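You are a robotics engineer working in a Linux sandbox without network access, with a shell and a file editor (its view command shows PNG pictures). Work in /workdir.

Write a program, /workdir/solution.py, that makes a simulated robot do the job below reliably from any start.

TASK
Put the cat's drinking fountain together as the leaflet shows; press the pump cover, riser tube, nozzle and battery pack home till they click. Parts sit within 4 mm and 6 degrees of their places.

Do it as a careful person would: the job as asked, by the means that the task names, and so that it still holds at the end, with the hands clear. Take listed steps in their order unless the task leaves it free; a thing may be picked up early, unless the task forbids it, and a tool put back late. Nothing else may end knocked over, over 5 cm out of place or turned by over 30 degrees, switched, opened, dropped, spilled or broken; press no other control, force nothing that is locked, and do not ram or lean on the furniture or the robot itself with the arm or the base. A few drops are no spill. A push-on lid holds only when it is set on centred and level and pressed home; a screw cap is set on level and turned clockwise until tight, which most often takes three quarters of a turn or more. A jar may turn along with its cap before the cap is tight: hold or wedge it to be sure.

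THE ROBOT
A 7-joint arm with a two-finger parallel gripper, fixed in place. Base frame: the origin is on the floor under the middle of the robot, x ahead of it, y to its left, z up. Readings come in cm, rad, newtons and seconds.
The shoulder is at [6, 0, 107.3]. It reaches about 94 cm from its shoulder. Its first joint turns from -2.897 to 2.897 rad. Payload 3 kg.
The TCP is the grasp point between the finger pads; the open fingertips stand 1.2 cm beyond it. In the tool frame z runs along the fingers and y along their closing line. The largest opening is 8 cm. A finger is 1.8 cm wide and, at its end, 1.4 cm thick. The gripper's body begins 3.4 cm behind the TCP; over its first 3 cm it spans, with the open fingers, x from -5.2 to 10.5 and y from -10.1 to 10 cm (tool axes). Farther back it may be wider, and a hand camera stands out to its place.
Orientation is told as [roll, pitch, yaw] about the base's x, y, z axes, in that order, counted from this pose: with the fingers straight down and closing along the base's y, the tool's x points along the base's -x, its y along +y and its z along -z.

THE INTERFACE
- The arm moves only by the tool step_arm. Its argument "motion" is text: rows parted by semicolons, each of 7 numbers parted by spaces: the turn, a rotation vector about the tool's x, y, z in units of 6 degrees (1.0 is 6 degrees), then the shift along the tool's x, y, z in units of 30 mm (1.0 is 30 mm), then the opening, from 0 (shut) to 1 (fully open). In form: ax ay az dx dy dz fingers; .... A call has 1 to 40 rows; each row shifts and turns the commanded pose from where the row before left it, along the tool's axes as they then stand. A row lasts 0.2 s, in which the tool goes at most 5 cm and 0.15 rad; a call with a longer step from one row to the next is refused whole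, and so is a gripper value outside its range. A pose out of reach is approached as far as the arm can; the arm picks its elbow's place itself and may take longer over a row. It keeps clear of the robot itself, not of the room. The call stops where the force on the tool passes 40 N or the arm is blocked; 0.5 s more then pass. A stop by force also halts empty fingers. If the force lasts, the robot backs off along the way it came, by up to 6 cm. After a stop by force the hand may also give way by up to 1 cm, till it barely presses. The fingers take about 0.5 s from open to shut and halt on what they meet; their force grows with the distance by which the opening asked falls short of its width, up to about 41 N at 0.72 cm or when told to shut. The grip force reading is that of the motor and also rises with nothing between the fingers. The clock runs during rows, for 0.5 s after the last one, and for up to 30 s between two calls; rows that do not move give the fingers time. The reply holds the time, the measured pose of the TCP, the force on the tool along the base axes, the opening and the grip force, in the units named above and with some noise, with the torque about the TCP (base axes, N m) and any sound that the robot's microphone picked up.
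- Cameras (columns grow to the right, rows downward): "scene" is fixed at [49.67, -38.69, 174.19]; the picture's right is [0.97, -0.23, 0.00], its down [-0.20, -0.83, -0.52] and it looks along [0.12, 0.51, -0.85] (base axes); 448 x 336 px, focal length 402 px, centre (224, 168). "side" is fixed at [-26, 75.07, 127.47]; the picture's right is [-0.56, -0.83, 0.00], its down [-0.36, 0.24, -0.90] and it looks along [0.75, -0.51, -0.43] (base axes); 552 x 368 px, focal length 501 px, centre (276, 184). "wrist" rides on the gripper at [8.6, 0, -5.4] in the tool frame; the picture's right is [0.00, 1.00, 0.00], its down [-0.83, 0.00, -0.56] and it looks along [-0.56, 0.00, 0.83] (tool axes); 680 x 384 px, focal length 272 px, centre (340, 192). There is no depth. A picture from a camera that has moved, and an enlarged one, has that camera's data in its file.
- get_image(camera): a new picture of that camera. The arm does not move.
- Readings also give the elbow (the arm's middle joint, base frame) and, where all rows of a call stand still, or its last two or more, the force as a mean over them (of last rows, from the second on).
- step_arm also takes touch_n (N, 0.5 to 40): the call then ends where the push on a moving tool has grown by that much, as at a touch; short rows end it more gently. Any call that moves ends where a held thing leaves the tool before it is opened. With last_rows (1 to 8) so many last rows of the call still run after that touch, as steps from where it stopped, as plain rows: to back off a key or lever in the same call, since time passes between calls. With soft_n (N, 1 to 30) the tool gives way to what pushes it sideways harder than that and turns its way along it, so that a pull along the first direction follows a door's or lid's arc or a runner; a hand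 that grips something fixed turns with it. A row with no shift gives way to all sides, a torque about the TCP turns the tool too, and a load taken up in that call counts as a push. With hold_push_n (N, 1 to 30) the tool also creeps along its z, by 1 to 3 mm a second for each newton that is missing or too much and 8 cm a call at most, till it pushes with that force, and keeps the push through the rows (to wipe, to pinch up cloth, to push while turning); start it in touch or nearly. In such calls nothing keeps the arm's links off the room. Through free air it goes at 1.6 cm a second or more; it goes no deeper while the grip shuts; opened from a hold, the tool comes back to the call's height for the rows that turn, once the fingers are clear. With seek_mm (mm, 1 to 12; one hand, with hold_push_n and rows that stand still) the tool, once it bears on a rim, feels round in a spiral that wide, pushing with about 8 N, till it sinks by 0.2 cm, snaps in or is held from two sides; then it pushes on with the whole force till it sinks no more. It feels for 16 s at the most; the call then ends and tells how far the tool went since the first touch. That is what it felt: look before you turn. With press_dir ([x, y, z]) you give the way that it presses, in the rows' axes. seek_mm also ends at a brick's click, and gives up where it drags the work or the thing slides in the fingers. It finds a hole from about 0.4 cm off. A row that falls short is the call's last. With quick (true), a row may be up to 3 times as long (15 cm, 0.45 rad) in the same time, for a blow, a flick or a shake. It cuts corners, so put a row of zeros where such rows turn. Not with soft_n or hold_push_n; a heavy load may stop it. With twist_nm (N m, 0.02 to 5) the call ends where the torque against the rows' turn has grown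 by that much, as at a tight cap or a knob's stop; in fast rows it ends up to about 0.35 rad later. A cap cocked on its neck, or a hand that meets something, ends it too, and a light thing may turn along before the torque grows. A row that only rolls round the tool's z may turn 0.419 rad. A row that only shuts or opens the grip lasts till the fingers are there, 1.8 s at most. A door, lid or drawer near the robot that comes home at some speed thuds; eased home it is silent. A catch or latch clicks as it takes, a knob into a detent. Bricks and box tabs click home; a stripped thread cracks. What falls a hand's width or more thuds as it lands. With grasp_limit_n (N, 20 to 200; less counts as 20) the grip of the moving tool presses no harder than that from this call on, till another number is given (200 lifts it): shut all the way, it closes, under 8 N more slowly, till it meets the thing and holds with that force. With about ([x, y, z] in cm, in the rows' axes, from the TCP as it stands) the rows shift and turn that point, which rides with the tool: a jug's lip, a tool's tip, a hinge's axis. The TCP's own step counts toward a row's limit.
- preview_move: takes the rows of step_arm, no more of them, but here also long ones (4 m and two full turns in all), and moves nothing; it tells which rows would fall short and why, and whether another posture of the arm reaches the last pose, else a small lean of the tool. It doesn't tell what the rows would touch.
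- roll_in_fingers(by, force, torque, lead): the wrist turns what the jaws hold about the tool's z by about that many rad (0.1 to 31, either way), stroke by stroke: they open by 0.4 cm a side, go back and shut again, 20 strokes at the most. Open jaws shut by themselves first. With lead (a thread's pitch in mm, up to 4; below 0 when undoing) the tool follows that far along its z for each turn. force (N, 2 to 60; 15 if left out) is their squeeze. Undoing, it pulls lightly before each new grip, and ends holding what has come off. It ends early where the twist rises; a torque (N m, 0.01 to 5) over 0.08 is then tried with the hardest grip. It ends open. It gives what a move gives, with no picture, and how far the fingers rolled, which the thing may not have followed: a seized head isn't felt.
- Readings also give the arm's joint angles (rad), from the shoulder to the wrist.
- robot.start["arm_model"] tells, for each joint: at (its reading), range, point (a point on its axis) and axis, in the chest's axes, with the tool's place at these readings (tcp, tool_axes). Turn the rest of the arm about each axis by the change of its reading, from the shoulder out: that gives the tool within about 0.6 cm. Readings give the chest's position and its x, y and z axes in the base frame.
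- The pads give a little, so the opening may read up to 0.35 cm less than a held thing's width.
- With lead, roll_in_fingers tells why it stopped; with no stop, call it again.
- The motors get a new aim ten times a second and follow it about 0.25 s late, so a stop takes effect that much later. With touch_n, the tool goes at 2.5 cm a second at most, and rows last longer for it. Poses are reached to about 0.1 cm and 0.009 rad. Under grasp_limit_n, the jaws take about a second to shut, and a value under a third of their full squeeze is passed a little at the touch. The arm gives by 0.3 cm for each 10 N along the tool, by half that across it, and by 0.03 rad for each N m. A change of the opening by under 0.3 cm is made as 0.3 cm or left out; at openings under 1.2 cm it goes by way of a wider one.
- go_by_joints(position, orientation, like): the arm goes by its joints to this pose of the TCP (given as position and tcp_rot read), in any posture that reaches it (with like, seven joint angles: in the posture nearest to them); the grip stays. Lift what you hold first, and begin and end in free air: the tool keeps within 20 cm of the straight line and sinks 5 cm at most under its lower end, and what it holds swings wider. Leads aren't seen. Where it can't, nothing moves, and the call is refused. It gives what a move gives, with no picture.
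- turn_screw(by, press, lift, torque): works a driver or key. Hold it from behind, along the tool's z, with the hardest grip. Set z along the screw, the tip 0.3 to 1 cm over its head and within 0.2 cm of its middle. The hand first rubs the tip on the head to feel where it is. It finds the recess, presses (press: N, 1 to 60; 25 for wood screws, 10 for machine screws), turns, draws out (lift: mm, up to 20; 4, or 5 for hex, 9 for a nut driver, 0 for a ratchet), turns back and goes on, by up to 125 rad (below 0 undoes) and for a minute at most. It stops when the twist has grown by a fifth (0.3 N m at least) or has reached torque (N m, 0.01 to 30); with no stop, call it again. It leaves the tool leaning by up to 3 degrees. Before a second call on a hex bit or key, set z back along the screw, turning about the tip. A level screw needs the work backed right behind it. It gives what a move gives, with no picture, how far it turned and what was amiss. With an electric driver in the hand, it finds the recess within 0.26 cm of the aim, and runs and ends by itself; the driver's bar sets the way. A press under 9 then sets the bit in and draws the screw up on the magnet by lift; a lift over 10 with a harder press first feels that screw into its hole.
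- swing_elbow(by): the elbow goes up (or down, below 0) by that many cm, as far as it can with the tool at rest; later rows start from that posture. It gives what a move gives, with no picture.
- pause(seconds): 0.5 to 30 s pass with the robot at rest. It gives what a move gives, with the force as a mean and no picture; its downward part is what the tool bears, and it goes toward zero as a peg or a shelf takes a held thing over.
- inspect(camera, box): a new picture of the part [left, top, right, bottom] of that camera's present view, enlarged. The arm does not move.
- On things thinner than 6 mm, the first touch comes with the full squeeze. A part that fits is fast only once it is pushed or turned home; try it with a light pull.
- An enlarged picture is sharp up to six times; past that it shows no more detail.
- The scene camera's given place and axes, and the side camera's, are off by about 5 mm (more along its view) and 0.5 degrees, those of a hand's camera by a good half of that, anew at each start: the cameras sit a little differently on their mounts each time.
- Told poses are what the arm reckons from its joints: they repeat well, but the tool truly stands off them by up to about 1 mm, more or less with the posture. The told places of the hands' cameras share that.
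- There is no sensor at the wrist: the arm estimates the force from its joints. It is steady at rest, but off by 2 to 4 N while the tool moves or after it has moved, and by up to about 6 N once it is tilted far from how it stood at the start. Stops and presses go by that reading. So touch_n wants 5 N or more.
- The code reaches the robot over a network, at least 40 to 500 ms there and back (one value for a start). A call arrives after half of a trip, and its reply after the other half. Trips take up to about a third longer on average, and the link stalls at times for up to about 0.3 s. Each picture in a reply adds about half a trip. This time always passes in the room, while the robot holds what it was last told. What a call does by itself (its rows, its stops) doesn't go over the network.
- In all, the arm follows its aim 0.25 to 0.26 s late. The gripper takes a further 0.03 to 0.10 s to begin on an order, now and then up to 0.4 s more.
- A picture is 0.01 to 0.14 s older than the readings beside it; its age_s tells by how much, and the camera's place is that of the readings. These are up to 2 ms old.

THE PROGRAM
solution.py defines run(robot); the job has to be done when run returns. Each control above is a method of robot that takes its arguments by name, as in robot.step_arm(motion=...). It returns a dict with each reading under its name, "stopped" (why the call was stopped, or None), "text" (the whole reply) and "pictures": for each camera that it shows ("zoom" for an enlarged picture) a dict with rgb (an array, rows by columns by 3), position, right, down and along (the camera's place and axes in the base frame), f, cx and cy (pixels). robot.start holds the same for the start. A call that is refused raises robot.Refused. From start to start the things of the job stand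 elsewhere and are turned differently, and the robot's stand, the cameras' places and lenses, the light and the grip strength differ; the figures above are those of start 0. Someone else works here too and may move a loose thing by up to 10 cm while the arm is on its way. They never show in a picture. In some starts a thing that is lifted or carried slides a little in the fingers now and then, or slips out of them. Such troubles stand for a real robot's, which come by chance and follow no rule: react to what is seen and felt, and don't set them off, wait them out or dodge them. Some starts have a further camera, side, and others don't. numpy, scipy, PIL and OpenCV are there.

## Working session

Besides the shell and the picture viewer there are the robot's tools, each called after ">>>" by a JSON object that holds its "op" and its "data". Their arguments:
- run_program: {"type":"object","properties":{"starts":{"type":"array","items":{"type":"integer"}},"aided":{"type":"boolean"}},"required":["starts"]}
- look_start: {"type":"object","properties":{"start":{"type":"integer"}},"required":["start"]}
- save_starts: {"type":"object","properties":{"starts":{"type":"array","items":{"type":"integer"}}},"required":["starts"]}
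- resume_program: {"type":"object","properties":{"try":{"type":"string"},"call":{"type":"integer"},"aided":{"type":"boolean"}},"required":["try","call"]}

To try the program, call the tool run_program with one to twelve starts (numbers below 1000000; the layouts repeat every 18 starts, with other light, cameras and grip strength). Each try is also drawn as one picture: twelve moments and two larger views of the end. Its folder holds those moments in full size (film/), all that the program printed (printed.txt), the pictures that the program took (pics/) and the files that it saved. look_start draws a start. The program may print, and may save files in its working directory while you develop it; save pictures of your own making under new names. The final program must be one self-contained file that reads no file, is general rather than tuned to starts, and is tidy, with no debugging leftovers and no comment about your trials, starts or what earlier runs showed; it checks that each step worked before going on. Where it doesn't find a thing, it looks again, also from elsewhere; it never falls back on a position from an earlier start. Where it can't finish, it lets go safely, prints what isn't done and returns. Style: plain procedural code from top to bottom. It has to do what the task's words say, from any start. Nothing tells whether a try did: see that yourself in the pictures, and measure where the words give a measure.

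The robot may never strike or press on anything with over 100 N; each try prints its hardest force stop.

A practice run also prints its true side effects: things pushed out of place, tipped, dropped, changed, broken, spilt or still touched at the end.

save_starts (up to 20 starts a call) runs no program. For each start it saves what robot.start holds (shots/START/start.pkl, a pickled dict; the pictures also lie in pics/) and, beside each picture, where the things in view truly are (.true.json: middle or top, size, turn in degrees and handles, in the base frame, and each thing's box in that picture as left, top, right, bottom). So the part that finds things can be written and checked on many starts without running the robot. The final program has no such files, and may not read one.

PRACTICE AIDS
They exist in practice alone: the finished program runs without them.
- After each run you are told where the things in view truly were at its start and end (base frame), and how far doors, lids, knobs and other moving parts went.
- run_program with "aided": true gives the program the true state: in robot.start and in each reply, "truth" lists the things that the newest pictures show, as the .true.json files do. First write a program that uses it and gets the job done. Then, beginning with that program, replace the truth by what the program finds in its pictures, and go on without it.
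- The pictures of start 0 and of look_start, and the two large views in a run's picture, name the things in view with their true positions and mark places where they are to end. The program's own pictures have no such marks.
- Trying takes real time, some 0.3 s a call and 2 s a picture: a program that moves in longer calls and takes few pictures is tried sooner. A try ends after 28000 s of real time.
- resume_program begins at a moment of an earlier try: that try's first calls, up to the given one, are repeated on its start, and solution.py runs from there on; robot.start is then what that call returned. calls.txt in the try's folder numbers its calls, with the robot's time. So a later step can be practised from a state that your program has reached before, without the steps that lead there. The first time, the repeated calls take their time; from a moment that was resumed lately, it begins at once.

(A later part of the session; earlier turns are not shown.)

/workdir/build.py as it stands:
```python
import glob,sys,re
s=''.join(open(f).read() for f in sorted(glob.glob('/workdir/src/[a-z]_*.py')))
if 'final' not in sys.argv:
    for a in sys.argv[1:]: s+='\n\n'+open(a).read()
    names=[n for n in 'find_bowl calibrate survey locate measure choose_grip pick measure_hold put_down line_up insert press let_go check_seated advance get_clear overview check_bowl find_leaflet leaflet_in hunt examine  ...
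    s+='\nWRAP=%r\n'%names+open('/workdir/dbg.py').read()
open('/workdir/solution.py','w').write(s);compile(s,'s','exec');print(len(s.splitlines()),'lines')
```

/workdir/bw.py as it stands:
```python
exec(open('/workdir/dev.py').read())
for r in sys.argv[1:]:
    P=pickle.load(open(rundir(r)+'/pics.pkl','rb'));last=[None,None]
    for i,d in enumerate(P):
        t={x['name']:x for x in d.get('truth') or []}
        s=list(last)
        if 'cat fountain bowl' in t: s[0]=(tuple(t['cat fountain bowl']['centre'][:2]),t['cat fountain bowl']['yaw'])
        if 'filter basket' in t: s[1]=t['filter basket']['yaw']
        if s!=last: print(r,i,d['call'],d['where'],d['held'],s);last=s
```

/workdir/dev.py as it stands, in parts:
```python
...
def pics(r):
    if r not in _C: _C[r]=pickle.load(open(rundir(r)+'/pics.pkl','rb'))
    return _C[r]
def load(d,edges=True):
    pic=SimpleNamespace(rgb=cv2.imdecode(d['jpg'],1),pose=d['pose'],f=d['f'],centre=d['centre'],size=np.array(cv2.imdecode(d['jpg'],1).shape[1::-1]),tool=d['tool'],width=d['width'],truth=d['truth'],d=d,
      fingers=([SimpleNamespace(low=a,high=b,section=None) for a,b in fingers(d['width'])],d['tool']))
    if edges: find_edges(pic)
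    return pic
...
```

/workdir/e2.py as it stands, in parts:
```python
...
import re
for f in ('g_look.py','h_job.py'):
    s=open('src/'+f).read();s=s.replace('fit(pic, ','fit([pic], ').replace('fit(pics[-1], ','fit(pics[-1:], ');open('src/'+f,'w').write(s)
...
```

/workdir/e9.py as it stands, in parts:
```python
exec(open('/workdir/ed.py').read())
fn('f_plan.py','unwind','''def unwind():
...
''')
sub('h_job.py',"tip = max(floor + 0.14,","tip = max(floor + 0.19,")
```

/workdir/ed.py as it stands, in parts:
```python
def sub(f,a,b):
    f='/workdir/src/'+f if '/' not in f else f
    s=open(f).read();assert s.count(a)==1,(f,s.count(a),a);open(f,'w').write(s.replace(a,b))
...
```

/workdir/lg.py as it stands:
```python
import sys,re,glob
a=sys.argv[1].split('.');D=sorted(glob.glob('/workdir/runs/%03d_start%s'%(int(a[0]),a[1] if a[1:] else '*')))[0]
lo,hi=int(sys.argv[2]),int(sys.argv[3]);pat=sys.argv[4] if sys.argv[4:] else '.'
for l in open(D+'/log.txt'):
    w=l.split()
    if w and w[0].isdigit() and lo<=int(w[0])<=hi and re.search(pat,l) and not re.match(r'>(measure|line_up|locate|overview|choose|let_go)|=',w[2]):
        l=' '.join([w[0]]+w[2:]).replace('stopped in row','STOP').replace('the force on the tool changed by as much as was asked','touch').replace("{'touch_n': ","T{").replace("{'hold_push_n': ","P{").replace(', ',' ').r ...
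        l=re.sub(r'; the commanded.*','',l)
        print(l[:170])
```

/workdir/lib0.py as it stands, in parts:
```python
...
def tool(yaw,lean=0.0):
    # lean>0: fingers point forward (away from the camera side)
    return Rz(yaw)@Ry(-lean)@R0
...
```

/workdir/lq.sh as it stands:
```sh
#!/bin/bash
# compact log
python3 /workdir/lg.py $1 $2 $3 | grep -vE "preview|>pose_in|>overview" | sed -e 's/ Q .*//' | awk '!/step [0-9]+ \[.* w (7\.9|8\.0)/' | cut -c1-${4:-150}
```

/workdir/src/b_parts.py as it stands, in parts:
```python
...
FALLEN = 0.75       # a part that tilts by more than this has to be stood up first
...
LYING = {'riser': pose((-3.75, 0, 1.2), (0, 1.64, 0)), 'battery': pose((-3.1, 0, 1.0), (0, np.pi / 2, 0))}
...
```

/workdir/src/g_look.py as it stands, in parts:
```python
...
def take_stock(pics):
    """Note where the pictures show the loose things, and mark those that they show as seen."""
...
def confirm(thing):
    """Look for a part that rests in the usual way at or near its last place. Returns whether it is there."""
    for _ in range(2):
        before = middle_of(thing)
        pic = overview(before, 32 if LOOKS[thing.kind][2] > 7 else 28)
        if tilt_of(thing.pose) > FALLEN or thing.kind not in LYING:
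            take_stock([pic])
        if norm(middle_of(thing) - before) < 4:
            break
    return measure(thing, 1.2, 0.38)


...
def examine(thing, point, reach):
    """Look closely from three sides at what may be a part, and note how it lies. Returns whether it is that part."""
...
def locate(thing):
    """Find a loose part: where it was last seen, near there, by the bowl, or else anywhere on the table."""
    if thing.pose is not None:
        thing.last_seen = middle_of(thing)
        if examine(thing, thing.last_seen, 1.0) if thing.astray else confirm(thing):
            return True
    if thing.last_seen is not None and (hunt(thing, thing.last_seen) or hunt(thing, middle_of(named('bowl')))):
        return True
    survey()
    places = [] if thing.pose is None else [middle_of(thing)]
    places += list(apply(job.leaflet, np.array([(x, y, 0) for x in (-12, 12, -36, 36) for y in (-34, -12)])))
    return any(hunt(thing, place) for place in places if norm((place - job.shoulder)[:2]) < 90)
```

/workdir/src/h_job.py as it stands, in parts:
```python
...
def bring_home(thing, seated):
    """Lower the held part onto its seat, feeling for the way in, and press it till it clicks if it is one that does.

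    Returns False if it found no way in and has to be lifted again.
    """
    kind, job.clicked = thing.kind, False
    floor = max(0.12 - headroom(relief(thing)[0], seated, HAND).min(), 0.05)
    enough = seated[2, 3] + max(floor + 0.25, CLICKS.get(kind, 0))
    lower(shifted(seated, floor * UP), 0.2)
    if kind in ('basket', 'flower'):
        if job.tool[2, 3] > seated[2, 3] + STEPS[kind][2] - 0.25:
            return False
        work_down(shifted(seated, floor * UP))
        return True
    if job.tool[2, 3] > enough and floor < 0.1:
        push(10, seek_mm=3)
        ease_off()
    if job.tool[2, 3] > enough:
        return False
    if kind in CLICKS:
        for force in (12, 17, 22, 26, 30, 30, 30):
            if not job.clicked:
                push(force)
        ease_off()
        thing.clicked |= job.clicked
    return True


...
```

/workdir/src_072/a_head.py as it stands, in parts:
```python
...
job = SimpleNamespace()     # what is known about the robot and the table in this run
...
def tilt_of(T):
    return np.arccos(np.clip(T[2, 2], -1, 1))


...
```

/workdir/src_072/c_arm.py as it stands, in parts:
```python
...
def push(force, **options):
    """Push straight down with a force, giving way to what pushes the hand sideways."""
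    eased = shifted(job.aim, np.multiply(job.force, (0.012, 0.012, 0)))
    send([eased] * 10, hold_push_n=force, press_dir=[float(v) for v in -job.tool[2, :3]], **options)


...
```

View /workdir/runs/073_start22/film.png

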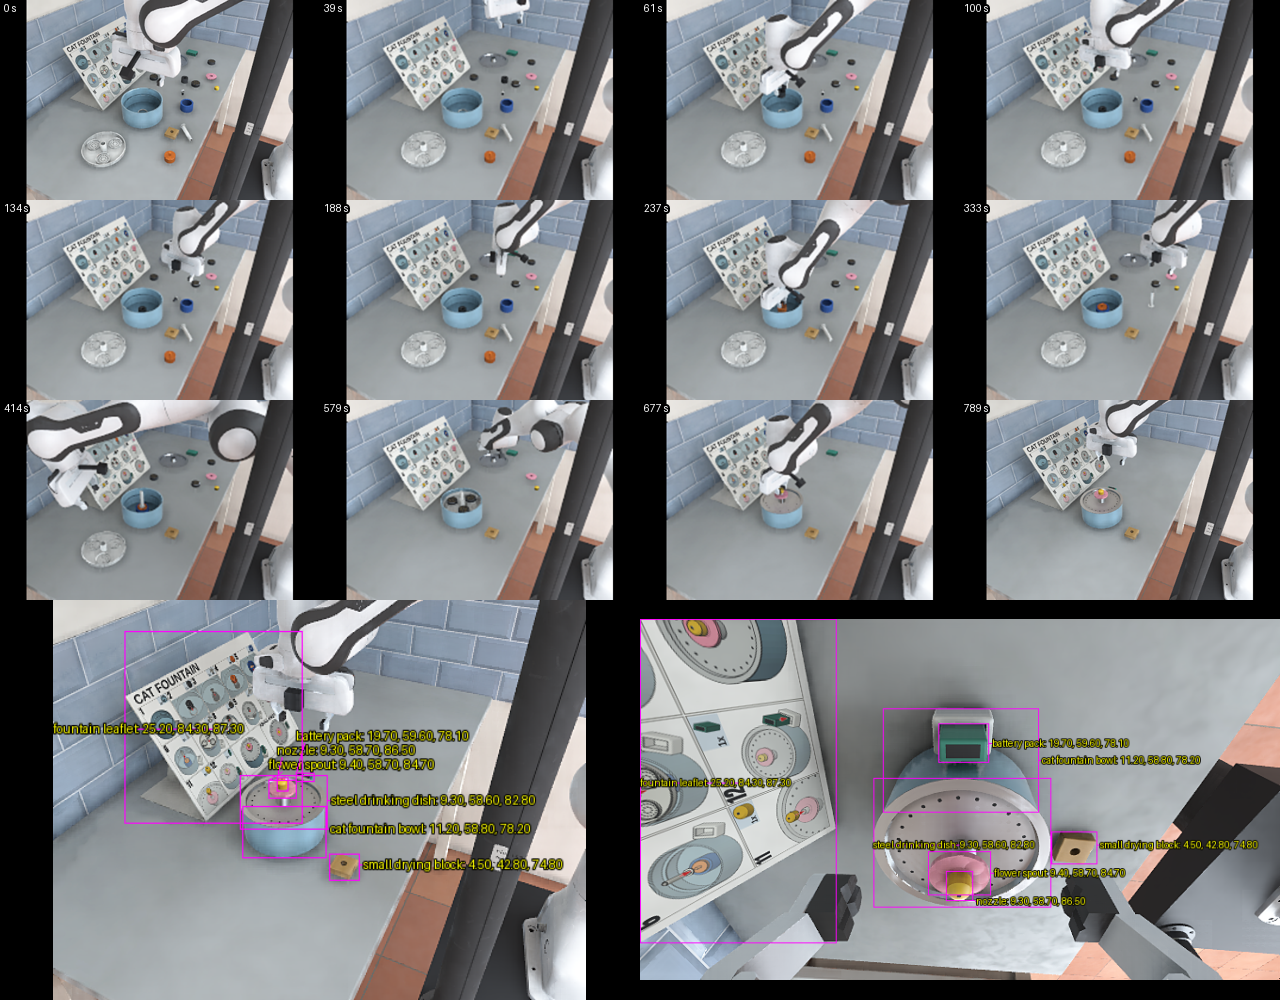

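```bash
cd /workdir && ./lq.sh 73.18 436 520 175 | head -70
```

```text
436 step 3 [58.23 -1.95 77.97] [0.003 0.651 0.431] F [-0.2 -0.8 -1.8] w 4.0 32.7
437 step 2 [58.25 -1.94 82.04] [0.003 0.651 0.431] F [0.8 -1.8 0.4] w 4.0 33.3
438 fit#91 battery q0.77 d [-0.11 0.02 -0.04] [0 0.4 0.3] ERR [0.08 0.11 -0.11] tilt 90.4/90
438 >put_down
440 step 13 [66.35 1.11 82.31] [-0.003 -0.922 0.024] F [0.3 1.0 -3.1] w 4.0 32.6
441 step 1 T{8} [66.32 1.16 82.27] [-0.003 -0.92 0.024] F [0.5 1.0 -3.3] w 4.0 33.3
442 fit#92 battery q0.75 d [0 0 0.03] [ 0 -0.7 0 ] ERR [-0.05 0.02 0.02] tilt 0.3/180
443 step 4 T{6} [66.4 1.16 80.32] [-0.005 -0.911 0.026] F [0.6 3.9 -2.6] w 4.0 33.2
444 step 9 T{6} [66.4 1.21 79.41] [-0.003 -0.911 0.024] F [-0.1 2.6 -0.8] w 4.0 33.0 STOP 9: touch
445 step 3 T{6} [66.39 1.2 79.41] [-0.003 -0.911 0.024] F [-0.3 2.3 -0.9] w 4.0 32.8 STOP 3: touch
446 step 1 [66.39 1.2 79.4] [-0.003 -0.911 0.024] F [0.0 2.4 -1.4] w 5.3 0.2
447 step 3 [66.41 1.11 81.87] [-0.005 -0.91 0.026] F [0.6 0.8 -1.7] w 5.3 0.0
448 step 2 [66.39 1.15 85.92] [-0.003 -0.91 0.026] F [-0.3 2.7 -2.5] w 5.3 0.0
448 >examine battery
450 go_by_joints [66.04 1.14 101.0] [-0.002 -0.003 0.019] None
459 fit#95 battery q0.58 d [ 0.02 0.08 -0.04] [0 -0.3 1.4] ERR [-0.01 0.01 -0.07] tilt 0.3/180
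459 >advance battery
460 grip True ([66.8 1.3 79.79 0.0 -0.75 0.0 0.0] (np.float64(5.7) 4.0))
460 >pick battery
461 step 15 [66.72 1.26 84.75] [0.007 -0.747 0.014] F [-0.9 0.8 -0.6] w 5.7 0.0
462 fit#96 battery q0.70 d [-0.03 0.05 0 ] [ 0 0 -0.3] ERR [-0.02 0.06 -0.05] tilt 180.0/180
463 step 1 [66.73 1.22 82.81] [0.005 -0.747 0.017] F [-0.3 1.2 0.0] w 5.7 0.2
464 step 7 T{7} [66.89 1.27 81.64] [0.005 -0.745 0.017] F [0.1 2.3 -2.4] w 5.7 0.1
464 ! the hand met something on its way down
464 ! the hand met something on its way down
464 >get_clear
465 step 1 [66.89 1.27 81.65] [0.004 -0.737 0.019] F [-1.3 1.0 -1.8] w 6.71 0.0
466 step 4 [66.86 1.28 86.65] [0.004 -0.737 0.019] F [-1.1 1.1 -2.3] w 6.71 0.0
467 step 2 [66.74 1.28 84.79] [-0.002 -0.752 0.023] F [-0.7 1.7 -0.8] w 6.71 0.1
467 >check_bowl
471 fit#97 dish q0.89 d [-0.02 -0.07 0 ] [ 0 0 -0.] ERR [-0.07 0.01 -0.03] tilt 0.0/0
481 fit#100 dish q0.61 d [ 0.05 0.07 0 ] [0 0 0.] ERR [-0.03 0.08 -0.03] tilt 0.0/0
481 >examine battery
491 fit#103 battery q0.56 d [ 0.02 -0.03 -0.03] [ 0.4 0.1 -178.4] ERR [-0.02 0.02 -0.05] tilt 0.3/180
491 >advance battery
492 grip True ([66.77 1.32 79.77 0.0 -0.85 0.0 0.01] (np.float64(5.7) 4.0))
492 >pick battery
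493 step 15 [66.71 1.21 84.84] [-0.008 -0.852 0.028] F [-0.3 0.7 -2.5] w 5.7 0.0
494 step 1 [66.72 1.22 84.67] [0.004 -0.85 0.021] F [-0.8 1.5 -2.1] w 5.7 0.0
495 fit#104 battery q0.76 d [ 0.03 -0.01 0 ] [ 0 0 -0.8] ERR [0.03 0.02 -0.05] tilt 180.0/180
496 step 1 [66.74 1.24 82.71] [0.004 -0.85 0.01] F [-1.1 1.5 -1.3] w 5.7 0.1
497 step 6 T{7} [66.73 1.22 79.69] [0.004 -0.85 0.01] F [0.5 2.1 -1.5] w 5.7 0.2
498 step 1 {'grasp_limit_n': 20} [66.73 1.25 79.68] [0.002 -0.85 0.012] F [0.3 1.9 -1.8] w 4.0 20.1
499 step 1 {'grasp_limit_n': 200} [66.73 1.25 79.68] [0.002 -0.85 0.012] F [0.2 2.1 -1.9] w 4.0 32.9
500 step 3 [66.71 1.25 82.18] [0.002 -0.848 0.012] F [-0.4 2.3 -5.2] w 4.0 33.2
501 step 2 [66.8 1.22 86.29] [0.002 -0.848 0.012] F [-1.6 1.3 -2.0] w 0.0 25.5 STOP 2: the held thing left the tool
501 ! it slipped out of the fingers
501 >get_clear
502 step 1 [66.8 1.25 86.28] [0.002 -0.847 0.012] F [-1.8 0.6 -1.4] w 0.99 0.1
503 step 4 [66.85 1.27 91.34] [0.002 -0.847 0.014] F [0.0 2.5 -0.9] w 0.99 0.0
503 >check_bowl
505 go_by_joints [65.94 1.32 100.97] [-0.002 0.002 0.023] None
508 fit#105 dish q0.90 d [-0.03 -0.07 0 ] [ 0 0 -0.] ERR [-0.08 0.02 -0.03] tilt 0.0/0
517 fit#108 dish q0.61 d [ 0.04 0.06 0 ] [0 0 0.] ERR [-0.04 0.08 -0.03] tilt 0.0/0
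517 >hunt battery
```

```bash
cd /workdir && ./lq.sh 73.21 261 300 175 | head -30; echo; ./lq.sh 73.22 336 356 175
```

```text
261 fit#54 basket q0.63 d [-0.01 0.03 0 ] [0 0.1 0.2] ERR [-0.12 0.04 0.03] tilt 0.1/0
261 fit#54 basket q0.63 d [0 0 -0.] [ 0 0 -0.] ERR [-0.13 0.04 0.03] tilt 0.0/0
261 >confirm filter
266 fit#56 filter q0.78 d [-0.08 -0.19 0 ] [0 0 0.] ERR [-0.08 0.11 0.03] tilt 0.0/0
266 >advance filter
267 grip True ([37.62 36.81 76.08 0.0 -0.0 0.0 0.19] (5.9 4.4))
267 >pick filter
268 step 4 [37.6 36.85 82.38] [0.0 0.007 1.04] F [-1.0 0.6 -0.2] w 5.88 0.0
269 step 1 [37.59 36.87 81.15] [0.0 0.005 1.049] F [0.5 -1.3 1.0] w 5.88 0.1
270 fit#57 filter q0.66 d [-0.02 -0.03 0 ] [0 0 0.] ERR [-0.1 0.08 0.03] tilt 0.0/0
271 step 1 [37.57 36.82 79.14] [-0.002 0.001 1.047] F [-1.2 -0.3 0.1] w 5.88 0.0
272 step 7 T{7} [37.56 36.83 76.05] [-0.002 0.0 1.047] F [-1.0 0.2 -0.8] w 5.88 0.0
273 step 1 {'grasp_limit_n': 20} [37.56 36.82 76.06] [-0.002 0.0 1.047] F [-1.0 0.2 -0.7] w 0.0 21.4
274 step 1 {'grasp_limit_n': 200} [37.56 36.82 76.06] [-0.002 0.0 1.047] F [-1.1 0.2 -0.7] w 0.0 21.5
274 ! the fingers missed it
274 ! the fingers missed it
274 >get_clear
275 step 1 [37.55 36.83 76.06] [-0.002 0.0 1.047] F [-1.1 0.1 -0.6] w 0.99 0.1
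276 step 4 [37.53 36.81 81.08] [-0.002 0.0 1.049] F [-0.3 -0.7 0.4] w 0.99 0.0
276 >check_bowl
280 fit#58 bowl q0.67 d [-0.13 -0.07 0 ] [ 0 0 -0.] ERR [-0.17 0.09 0.03] tilt 0.0/0
289 fit#61 bowl q0.56 d [ 0.08 0.01 0 ] [0 0 0.] ERR [-0.09 0.11 0.03] tilt 0.0/0
289 >examine filter
298 fit#64 filter q0.02 d [1.38 0.63 1.72] [-52.6 34.6 103.1] ERR [-6.57 2.8 1.42] tilt 53.9/0
298 >hunt filter

336 step 1 [36.87 67.48 79.02] [-0.003 0.002 1.044] F [-0.7 -0.1 -1.0] w 5.9 0.0
337 step 6 T{7} [36.86 67.46 76.0] [-0.003 0.003 1.044] F [-0.2 -1.3 0.1] w 5.9 0.0
338 step 1 {'grasp_limit_n': 20} [36.85 67.45 76.02] [0.004 0.0 1.051] F [-0.2 -0.8 0.3] w 4.28 21.2
339 step 1 {'grasp_limit_n': 200} [36.85 67.45 76.02] [0.004 -0.002 1.051] F [-0.3 -0.8 0.2] w 4.25 42.5
340 step 3 [36.88 67.41 78.5] [0.004 0.0 1.051] F [-0.1 -0.9 -0.5] w 4.25 43.2
340 >insert filter
342 step 3 [36.9 67.42 86.68] [0.004 0.0 1.051] F [0.6 -1.3 -1.1] w 4.25 42.5
343 step 8 [8.77 63.28 86.78] [0.0 -0.002 1.69] F [-0.1 -0.7 0.2] w 4.25 42.4
344 step 6 T{8} [8.81 63.32 83.75] [0.0 -0.002 1.697] F [-0.4 -1.2 1.0] w 4.25 42.9
345 fit#77 filter q0.50 d [ 0.08 -0.01 0.01] [-0.1 0.1 0 ] ERR [-0.1 0.04 0.03] tilt 0.1/0
345 fit#77 basket q0.60 d [-0.01 0 0 ] [0 0 -0.4] ERR [-0.1 0.11 -0.01] tilt 0.0/0
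346 step 1 [8.86 63.38 83.12] [0.002 -0.002 1.697] F [-0.4 -1.6 0.0] w 4.25 42.4
346 >bring_home filter
347 step 7 T{6} [8.82 63.37 82.07] [0.0 -0.002 1.698] F [-0.7 -1.8 1.2] w 4.25 42.6 STOP 7: touch
348 step 2 T{6} [8.78 63.33 82.05] [-0.005 -0.005 1.691] F [0.1 -1.5 0.1] w 4.25 42.5 STOP 2: touch
349 step 10 P{10 'seek_mm': 3} [8.9 62.94 81.71] [0.002 -0.007 1.691] F [-0.6 0.5 -0.8] w 4.25 41.6 STOP 10: it sank and bears again or is held from two sides
350 step 1 [8.9 62.93 81.69] [0.002 -0.007 1.691] F [-0.2 -0.3 -1.1] w 5.54 0.0
351 step 3 [8.89 62.94 84.14] [0.002 -0.007 1.691] F [-0.7 -1.1 -1.1] w 5.54 0.1
352 step 2 [8.87 62.96 88.2] [0.002 -0.007 1.691] F [0.8 -1.1 -0.7] w 5.54 0.1
352 >check_seated filter
354 fit#78 filter q0.70 d [ 0.06 -0.3 -0.05] [-0.1 0.3 0 ] ERR [-0.07 0.08 -0.06] tilt 0.3/0
354 fit#78 filter q0.66 d [ 0.01 -0.03 0 ] [0 0 0.] ERR [-0.07 0.04 -0.01] tilt 0.0/0
354 >confirm filter
```

```bash
cd /workdir && for r in 72.1 72.8 72.13 72.16 72.17 72.21 72.27 72.29 73.18 73.19 73.20 73.21 73.22 73.23 73.24 73.25; do echo "== $r"; python3 lg.py $r 0 700 'battery|grip|put_down|riser' | awk '/>(confirm|examine) (battery|riser)/{on=1} />(confirm|examine) (basket|filter|dish|flower|nozzle|sleeve)/{on=0} on' | grep -E "grip|put_down|>advance|>insert" | sed -E 's/np.float64//g; s/\([0-9]\.[0-9]+\)//' | awk '{printf "%s; ", $0} END{print ""}' | sed -E 's/[0-9]+ >advance /\n  /g; s/[0-9]+ grip //g; s/[0-9]+ >//g' | grep -v "^$" | awk '!/insert/' | cut -c1-150; done
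```

```text
== 72.1
  riser; True ([7.75 52.85 75.51 -0.1 0.23 0.0 3.54] ( 1.4)); put_down; 
  battery; True ([53.42 47.33 75.58 -0.25 0.0 0.0 -1.58] ( 4.0)); put_down; 
== 72.8
  riser; True None; False ([76.33 36.59 75.56 -0.67 -0.2 0.0 1.86] ( 1.4)); put_down; 
  battery; True ([53.37 4.46 75.58 -0.24 -0.06 0.0 -1.32] ( 4.0)); put_down; 
== 72.13
  riser; True ([51.6 41.31 75.55 0.2 -0.15 0.0 0.91] ( 1.4)); put_down; 
  battery; True None; False ([52.7 5.18 75.63 0.0 0.0 -0.0 2.04] ( (6.18))); put_down; 
  battery; True ([63.76 7.16 75.64 -0.25 0.01 0.0 -1.61] ( 4.0)); put_down; 
== 72.16
  riser; True None; False ([10.06 32.54 75.55 -0.04 0.25 0.0 0.15] ( 1.4)); put_down; 
  riser; True ([41.56 55.66 75.56 0.12 0.22 -0.0 2.62] ( 1.4)); put_down; 
  battery; True ([34.4 33.15 75.61 -0.21 -0.13 0.0 -1.0] ( 4.0)); 
  battery; True ([38.95 32.53 75.61 0.2 0.15 -0.0 2.22] ( 4.0)); put_down; 
== 72.17
  riser; True ([-7.87 54.2 75.49 0.22 0.13 -0.0 2.1] ( 1.4)); put_down; 
  battery; True ([30.17 72.38 75.56 0.03 0.04 -0.0 2.44] ( 4.0)); put_down; 
== 72.21
  riser; True ([-13.9 45.11 75.54 0.24 0.09 -0.0 1.92] ( 1.4)); put_down; 
  battery; True None; False ([48.03 42.71 75.62 -0.0 -0.0 0.0 -0.77] ( (6.18))); put_down; 
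  battery; True None; False ([12.88 66.68 75.66 0.0 -0.0 0.0 0.52] ( (6.18))); put_down; 
  battery; True ([7.04 65.13 75.62 0.13 -0.21 0.0 0.55] ( 4.0)); put_down; 
== 72.27
  riser; True ([41.66 21.88 75.56 -0.1 0.23 0.0 3.56] ( 1.4)); put_down; 
  battery; True ([39.24 -44.73 75.63 0.18 -0.18 0.0 0.78] ( 4.0)); put_down; 
== 72.29
  riser; True None; False ([-6.38 41.33 75.68 0.0 -0.0 0.0 0.45] ( 1.4)); put_down; 
  riser; True ([32.99 42.33 75.58 0.21 0.14 -0.0 2.14] ( 1.4)); put_down; 
  battery; True ([44.03 44.35 75.63 -0.11 0.23 0.0 3.58] ( 4.0)); 
  battery; True ([42.79 39.93 75.63 0.12 -0.22 0.0 0.48] ( 4.0)); put_down; 
== 73.18
  riser; True ([37.87 23.74 75.47 -0.24 0.06 0.0 -1.83] ( 1.4)); put_down; 
  battery; True ([58.29 -1.87 75.55 -0.29 0.58 0.0 0.46] ( 4.0)); put_down; 
  battery; True ([66.8 1.3 79.79 0.0 -0.75 0.0 0.0] ( 4.0)); 
  battery; True ([66.77 1.32 79.77 0.0 -0.85 0.0 0.01] ( 4.0)); 
  battery; True ([68.81 9.11 75.55 0.27 0.36 -0.0 2.51] ( 4.0)); put_down; 
== 73.19
  riser; True ([7.83 52.83 75.52 -0.1 0.23 0.0 3.55] ( 1.4)); put_down; 
  battery; True ([53.49 47.25 75.59 -0.25 0.0 0.0 -1.57] ( 4.0)); put_down; 
== 73.20
  riser; True None; False ([42.63 -7.98 75.45 -0.0 -0.0 0.0 -0.17] ( 1.4)); put_down; 
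  riser; True ([53.34 15.3 75.56 0.0 -0.25 0.0 0.0] ( 1.4)); put_down; 
  battery; True None; False ([62.61 -60.33 75.61 0.1 -0.23 0.0 0.41] ( 4.0)); put_down; 
  battery; True ([44.43 -52.32 75.64 0.0 -0.25 0.0 0.0] ( 4.0)); put_down; 
== 73.21
  riser; True ([-13.91 45.08 75.55 0.24 0.08 -0.0 1.92] ( 1.4)); put_down; 
  battery; True None; False ([48.02 42.71 75.63 -0.0 -0.0 0.0 -0.77] ( (6.18))); put_down; 
  battery; True None; False ([12.74 66.66 75.68 0.0 -0.0 0.0 0.53] ( (6.18))); put_down; 
  battery; True ([7.93 58.68 75.65 -0.0 -0.25 0.0 -0.0] ( 4.0)); put_down; 
== 73.22
  riser; True ([5.37 36.02 75.46 -0.11 -0.11 0.0 -0.78] ( 1.4)); put_down; 
  battery; True None; False ([70.89 57.54 75.58 0.33 -0.62 0.0 3.63] ( 4.0)); put_down; 
== 73.23
  riser; True None; False ([4.87 47.15 75.5 0.0 -0.0 0.0 1.27] ( 1.4)); put_down; 
  riser; True ([40.76 47.55 75.49 -0.0 -0.25 0.0 -0.0] ( 1.4)); put_down; 
  battery; True ([63.97 38.61 75.55 -0.23 0.1 0.0 -1.98] ( 4.0)); 
  battery; True ([64.79 34.11 75.55 0.23 -0.09 0.0 1.22] ( 4.0)); put_down; 
== 73.24
  riser; True ([7.76 58.6 75.5 -0.07 -0.13 0.0 -0.48] ( 1.4)); put_down; 
  battery; True None; False ([39.94 35.09 75.63 0.0 -0.0 0.0 1.01] ( 4.0)); 
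  battery; True ([40.48 32.87 75.62 0.22 -0.12 0.0 1.05] ( 4.0)); put_down; 
== 73.25
  riser; True ([42.18 54.4 75.51 -0.15 0.01 0.0 -1.64] ( 1.4)); put_down; 
  battery; True ([51.84 -4.56 75.63 -0.25 -0.04 0.0 -1.4] ( 4.0)); 
  battery; True ([52.19 -9.16 75.63 0.24 0.07 -0.0 1.84] ( 4.0)); put_down; 
```

```bash
cd /workdir && python3 - <<'E'
exec(open('/workdir/dev.py').read())
import re
for r in (57,63,70,72,73):
  for D in sorted(glob.glob('/workdir/runs/%03d_*'%r)):
    try: L=open(D+'/log.txt').read().splitlines();P=pickle.load(open(D+'/pics.pkl','rb'))
    except Exception: continue
    out=[]
    for i,l in enumerate(L):
        if '>work_down' in l:
            n=0
            while i+n+1<len(L) and '>let_go' not in L[i+n+1]: n+=1
            out.append((re.findall(r'>bring_home (\w+)',' '.join(L[max(0,i-9):i]))[-1:],n))
    ys=[]
    for p in P:
        t={x['name']:x for x in p['truth'] or []}
        if 'filter basket' in t and 'cat fountain bowl' in t and abs(t['filter basket']['centre'][2]-81.1)<.2:
            y=(t['filter basket']['yaw']-t['cat fountain bowl']['yaw']+60)%120-60
            if not ys or ys[-1]!=y: ys.append(y)
    print(D[14:],[(a[0][0] if a else '',n) for a,n in out],ys)
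E
```

```text
057_start0 [('b', 1), ('f', 1)] [2.0, 1.0]
057_start11 [('b', 1), ('f', 1)] [0.0, 1.0, 0.0]
057_start2 [('b', 1), ('f', 1)] [0.0, 1.0]
057_start3 [('b', 1), ('f', 1)] [0.0, 4.0, 5.0]
057_start4 [('b', 1), ('f', 1)] [0.0]
057_start5 [('b', 1), ('f', 3)] [0.0, -1.0]
057_start6 [('b', 1), ('f', 1)] [0.0]
057_start7 [('b', 1), ('f', 1)] [-1.0]
063_start10 [('b', 1), ('f', 1)] [-1.0]
063_start12 [('b', 1), ('f', 1)] [0.0]
063_start14 [('b', 1), ('f', 1)] [0.0, 1.0]
063_start15 [] []
063_start16 [] []
063_start17 [('b', 1), ('f', 1)] [-1.0, -2.0, -1.0]
063_start8 [('b', 1), ('f', 1)] [0.0]
063_start9 [('b', 1), ('f', 1)] [0.0]
070_start10 [('b', 1), ('f', 1)] [-1.0, 2.0, 3.0]
070_start15 [('b', 1), ('f', 1)] [0.0]
070_start16 [('b', 1), ('f', 1)] [0.0]
070_start8 [] []
072_start1 [('b', 1), ('f', 1)] [0.0, -1.0, 0.0]
072_start13 [('b', 1), ('f', 1)] [0.0, 1.0]
072_start16 [('b', 1), ('f', 1)] [0.0]
072_start17 [('b', 1), ('f', 1)] [0.0, -1.0, 0.0, -1.0, 0.0, 1.0]
072_start21 [('b', 1), ('f', 1)] [0.0, -1.0, 0.0]
072_start27 [('b', 1), ('f', 1)] [0.0]
072_start29 [('b', 1), ('f', 1)] [0.0, 1.0]
072_start8 [('b', 1), ('f', 1)] [0.0, 2.0]
073_start18 [('b', 1), ('f', 1)] [0.0, 1.0, 0.0]
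073_start19 [('b', 1), ('f', 1)] [-1.0]
073_start20 [('b', 4), ('f', 1)] [0.0, -1.0, 0.0]
073_start21 [('b', 1), ('f', 1)] [0.0]
073_start22 [('b', 1), ('f', 1)] [0.0, 3.0]
073_start23 [('b', 1), ('f', 1)] [0.0]
073_start24 [('b', 1), ('f', 1)] [0.0, 1.0, 0.0]
073_start25 [('b', 1), ('f', 1)] [-1.0]
```

```bash
cd /workdir && python3 bw.py 57.3 70.10 72.8 | cut -c1-150; python3 lg.py 70.10 230 420 'bring_home|seek|filter q|basket q|STOP|stopped' | sed -e 's/ Q .*//' | cut -c1-150 | awk '/bring_home basket/{on=1} /bring_home dish/{on=0} on'
```

```text
57.3 0 3 find_bowl/overview None [((31.6, 54.0), 2.0), -178.0]
57.3 49 226 advance/insert/line_up/measure_hold basket [((31.6, 54.0), 2.0), 122.0]
57.3 74 340 advance/check_seated None [((31.4, 54.4), 2.0), 126.0]
57.3 103 483 advance/check_seated None [((31.4, 54.4), 1.0), 126.0]
70.10 0 3 find_bowl/overview None [((48.4, -27.4), -97.0), 38.0]
70.10 54 258 advance/insert/line_up/measure_hold basket [((48.4, -27.4), -97.0), 22.0]
70.10 69 325 advance/check_seated None [((48.4, -27.6), -99.0), 23.0]
70.10 82 381 advance/check_seated None [((48.4, -27.6), -99.0), 24.0]
72.8 0 3 find_bowl/overview None [((72.6, 22.7), 179.0), -74.0]
72.8 52 255 advance/insert/line_up/measure_hold basket [((72.6, 22.7), 179.0), -60.0]
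72.8 53 262 advance/check_seated None [((72.6, 22.7), 179.0), -61.0]
72.8 65 318 advance/check_seated None [((72.6, 22.7), 179.0), -59.0]
263 >bring_home basket
269 fit#57 basket q0.65 d [ 0.06 0.05 -0.01] [0 0 -0.] ERR [0.03 -0.03 0.01] tilt 0.0/0
269 fit#57 basket q0.64 d [0 0 -0.] [ 0 0 -0.] ERR [0.03 -0.03 0.02] tilt 0.0/0
274 fit#59 filter q0.84 d [-0.11 -0.05 0 ] [0 0 0.] ERR [0.04 -0.1 0.02] tilt 0.0/0
277 fit#60 filter q0.73 d [0.03 0.02 0 ] [0 0 -0.] ERR [0.07 -0.08 0.02] tilt 0.0/0
287 fit#61 filter q0.54 d [-0.02 0.01 -0.01] [ 0.1 -0.2 0 ] ERR [0.04 -0.03 0.06] tilt 0.4/0
287 fit#61 basket q0.59 d [-0.04 0.02 0 ] [0 0 0.2] ERR [-0.01 -0.0 0.02] tilt 0.0/0
288 >bring_home filter
294 fit#62 filter q0.82 d [0 -0.12 -0.03] [0 -0.1 0 ] ERR [0.08 -0.06 -0.01] tilt 0.1/0
294 fit#62 filter q0.79 d [ 0.01 -0.01 0 ] [0 0 0.] ERR [0.09 -0.08 0.02] tilt 0.0/0
299 fit#64 filter q0.82 d [-0.12 -0.02 0 ] [0 0 0.] ERR [0.08 -0.02 0.02] tilt 0.0/0
302 fit#65 filter q0.77 d [ 0.02 -0.01 0 ] [0 0 0.] ERR [0.1 -0.02 0.02] tilt 0.0/0
312 fit#66 filter q0.51 d [-0.07 0 -0.03] [ 0.1 0.6 0 ] ERR [0.1 -0.12 0.06] tilt 0.7/1
312 fit#66 basket q0.57 d [-0.01 -0.14 0 ] [ 0 0 0.] ERR [0.08 -0.14 0.02] tilt 0.0/0
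314 fit#67 filter q0.33 d [0 0 0.] [0 0 0.] ERR [0.04 -0.03 -0.01] tilt 0.2/0
314 fit#67 basket q0.60 d [ 0 0.01 0 ] [ 0 0 0.1] ERR [0.08 -0.12 0.02] tilt 0.0/0
316 fit#68 filter q0.34 d [0 0 0.] [-0.1 0 0 ] ERR [0.05 -0.04 -0.01] tilt 0.2/0
316 fit#68 basket q0.60 d [ 0 0 -0.] [ 0 0 0.1] ERR [0.09 -0.13 0.02] tilt 0.0/0
317 >bring_home filter
318 step 7 T{6} [46.11 -29.16 82.14] [-0.002 -0.009 -2.232] F [-1.7 0.6 2.3] w 4.25 29.9 STOP 7: touch
319 step 2 T{6} [46.14 -29.19 82.12] [0.003 -0.008 -2.231] F [-0.4 0.5 -0.5] w 4.25 30.5 STOP 2: touch
320 step 10 P{10 'seek_mm': 3} [45.82 -29.51 81.7] [0.005 -0.007 -2.206] F [-0.5 1.4 0.4] w 4.25 29.8 STOP 10: it sank and bears again or is held from
325 fit#69 filter q0.58 d [-0.02 -0.27 0.16] [ 0.3 -0.7 0 ] ERR [0.12 0.03 0.18] tilt 0.7/0
325 fit#69 filter q0.71 d [-0.06 -0.12 0 ] [ 0 0 0.] ERR [0.07 -0.09 0.02] tilt 0.0/0
329 fit#71 filter q0.86 d [-0.06 0.03 0 ] [0 0 0.] ERR [0.09 -0.02 0.02] tilt 0.0/0
333 fit#72 filter q0.77 d [ 0.03 -0.01 0 ] [0 0 0.] ERR [0.11 -0.03 0.02] tilt 0.0/0
343 fit#73 filter q0.51 d [-0.03 0 -0.02] [0 0.1 0 ] ERR [0.11 -0.07 0.05] tilt 0.1/0
343 fit#73 basket q0.54 d [-0.06 -0.19 0 ] [0 0 -0.9] ERR [0.13 0.08 0.02] tilt 0.0/0
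345 fit#74 filter q0.39 d [-0.01 0 0.01] [ 0 -0.3 0 ] ERR [0.04 -0.07 -0.0] tilt 0.1/0
345 fit#74 basket q0.57 d [-0.01 -0.09 0 ] [0 0 1.2] ERR [0.12 -0.01 0.02] tilt 0.0/0
346 >bring_home filter
352 fit#75 filter q0.64 d [0.02 0.06 0.02] [-0.1 0.2 0 ] ERR [0.01 -0.01 0.04] tilt 0.2/0
352 fit#75 filter q0.64 d [ 0.01 0 0 ] [0 0 -0.] ERR [0.02 -0.02 0.02] tilt 0.0/0
359 fit#78 basket q0.58 d [-0.04 -0.03 0 ] [0 0 0.5] ERR [0.08 -0.04 0.02] tilt 0.0/0
```

```bash
cd /workdir && cat > /tmp/e.py <<'E'
exec(open('/workdir/ed.py').read())
sub('h_job.py','''    if job.tool[2, 3] > enough and floor < 0.1:
        push(10, seek_mm=3)''','''    if job.tool[2, 3] > enough and floor < 0.1 and kind != 'filter':       # feeling round with a filter would turn the basket
        push(10, seek_mm=3)''')
sub('g_look.py','''        if examine(thing, thing.last_seen, 1.0) if thing.astray else confirm(thing):
            return True''','''        closely = thing.astray or thing.kind == 'battery'       # its black patch shows only from the side
        if examine(thing, thing.last_seen, 1.0) if closely else confirm(thing):
            return True''')
sub('g_look.py','''        if tilt_of(thing.pose) > FALLEN or thing.kind not in LYING:
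            take_stock([pic])''','''        if tilt_of(thing.pose) > FALLEN or thing.kind != 'riser':
            take_stock([pic])''')
E
python3 /tmp/e.py && python3 build.py final && python3 lint.py && python3 build.py
```

```text
1702 lines
unused ['run']
long []
1779 lines
```

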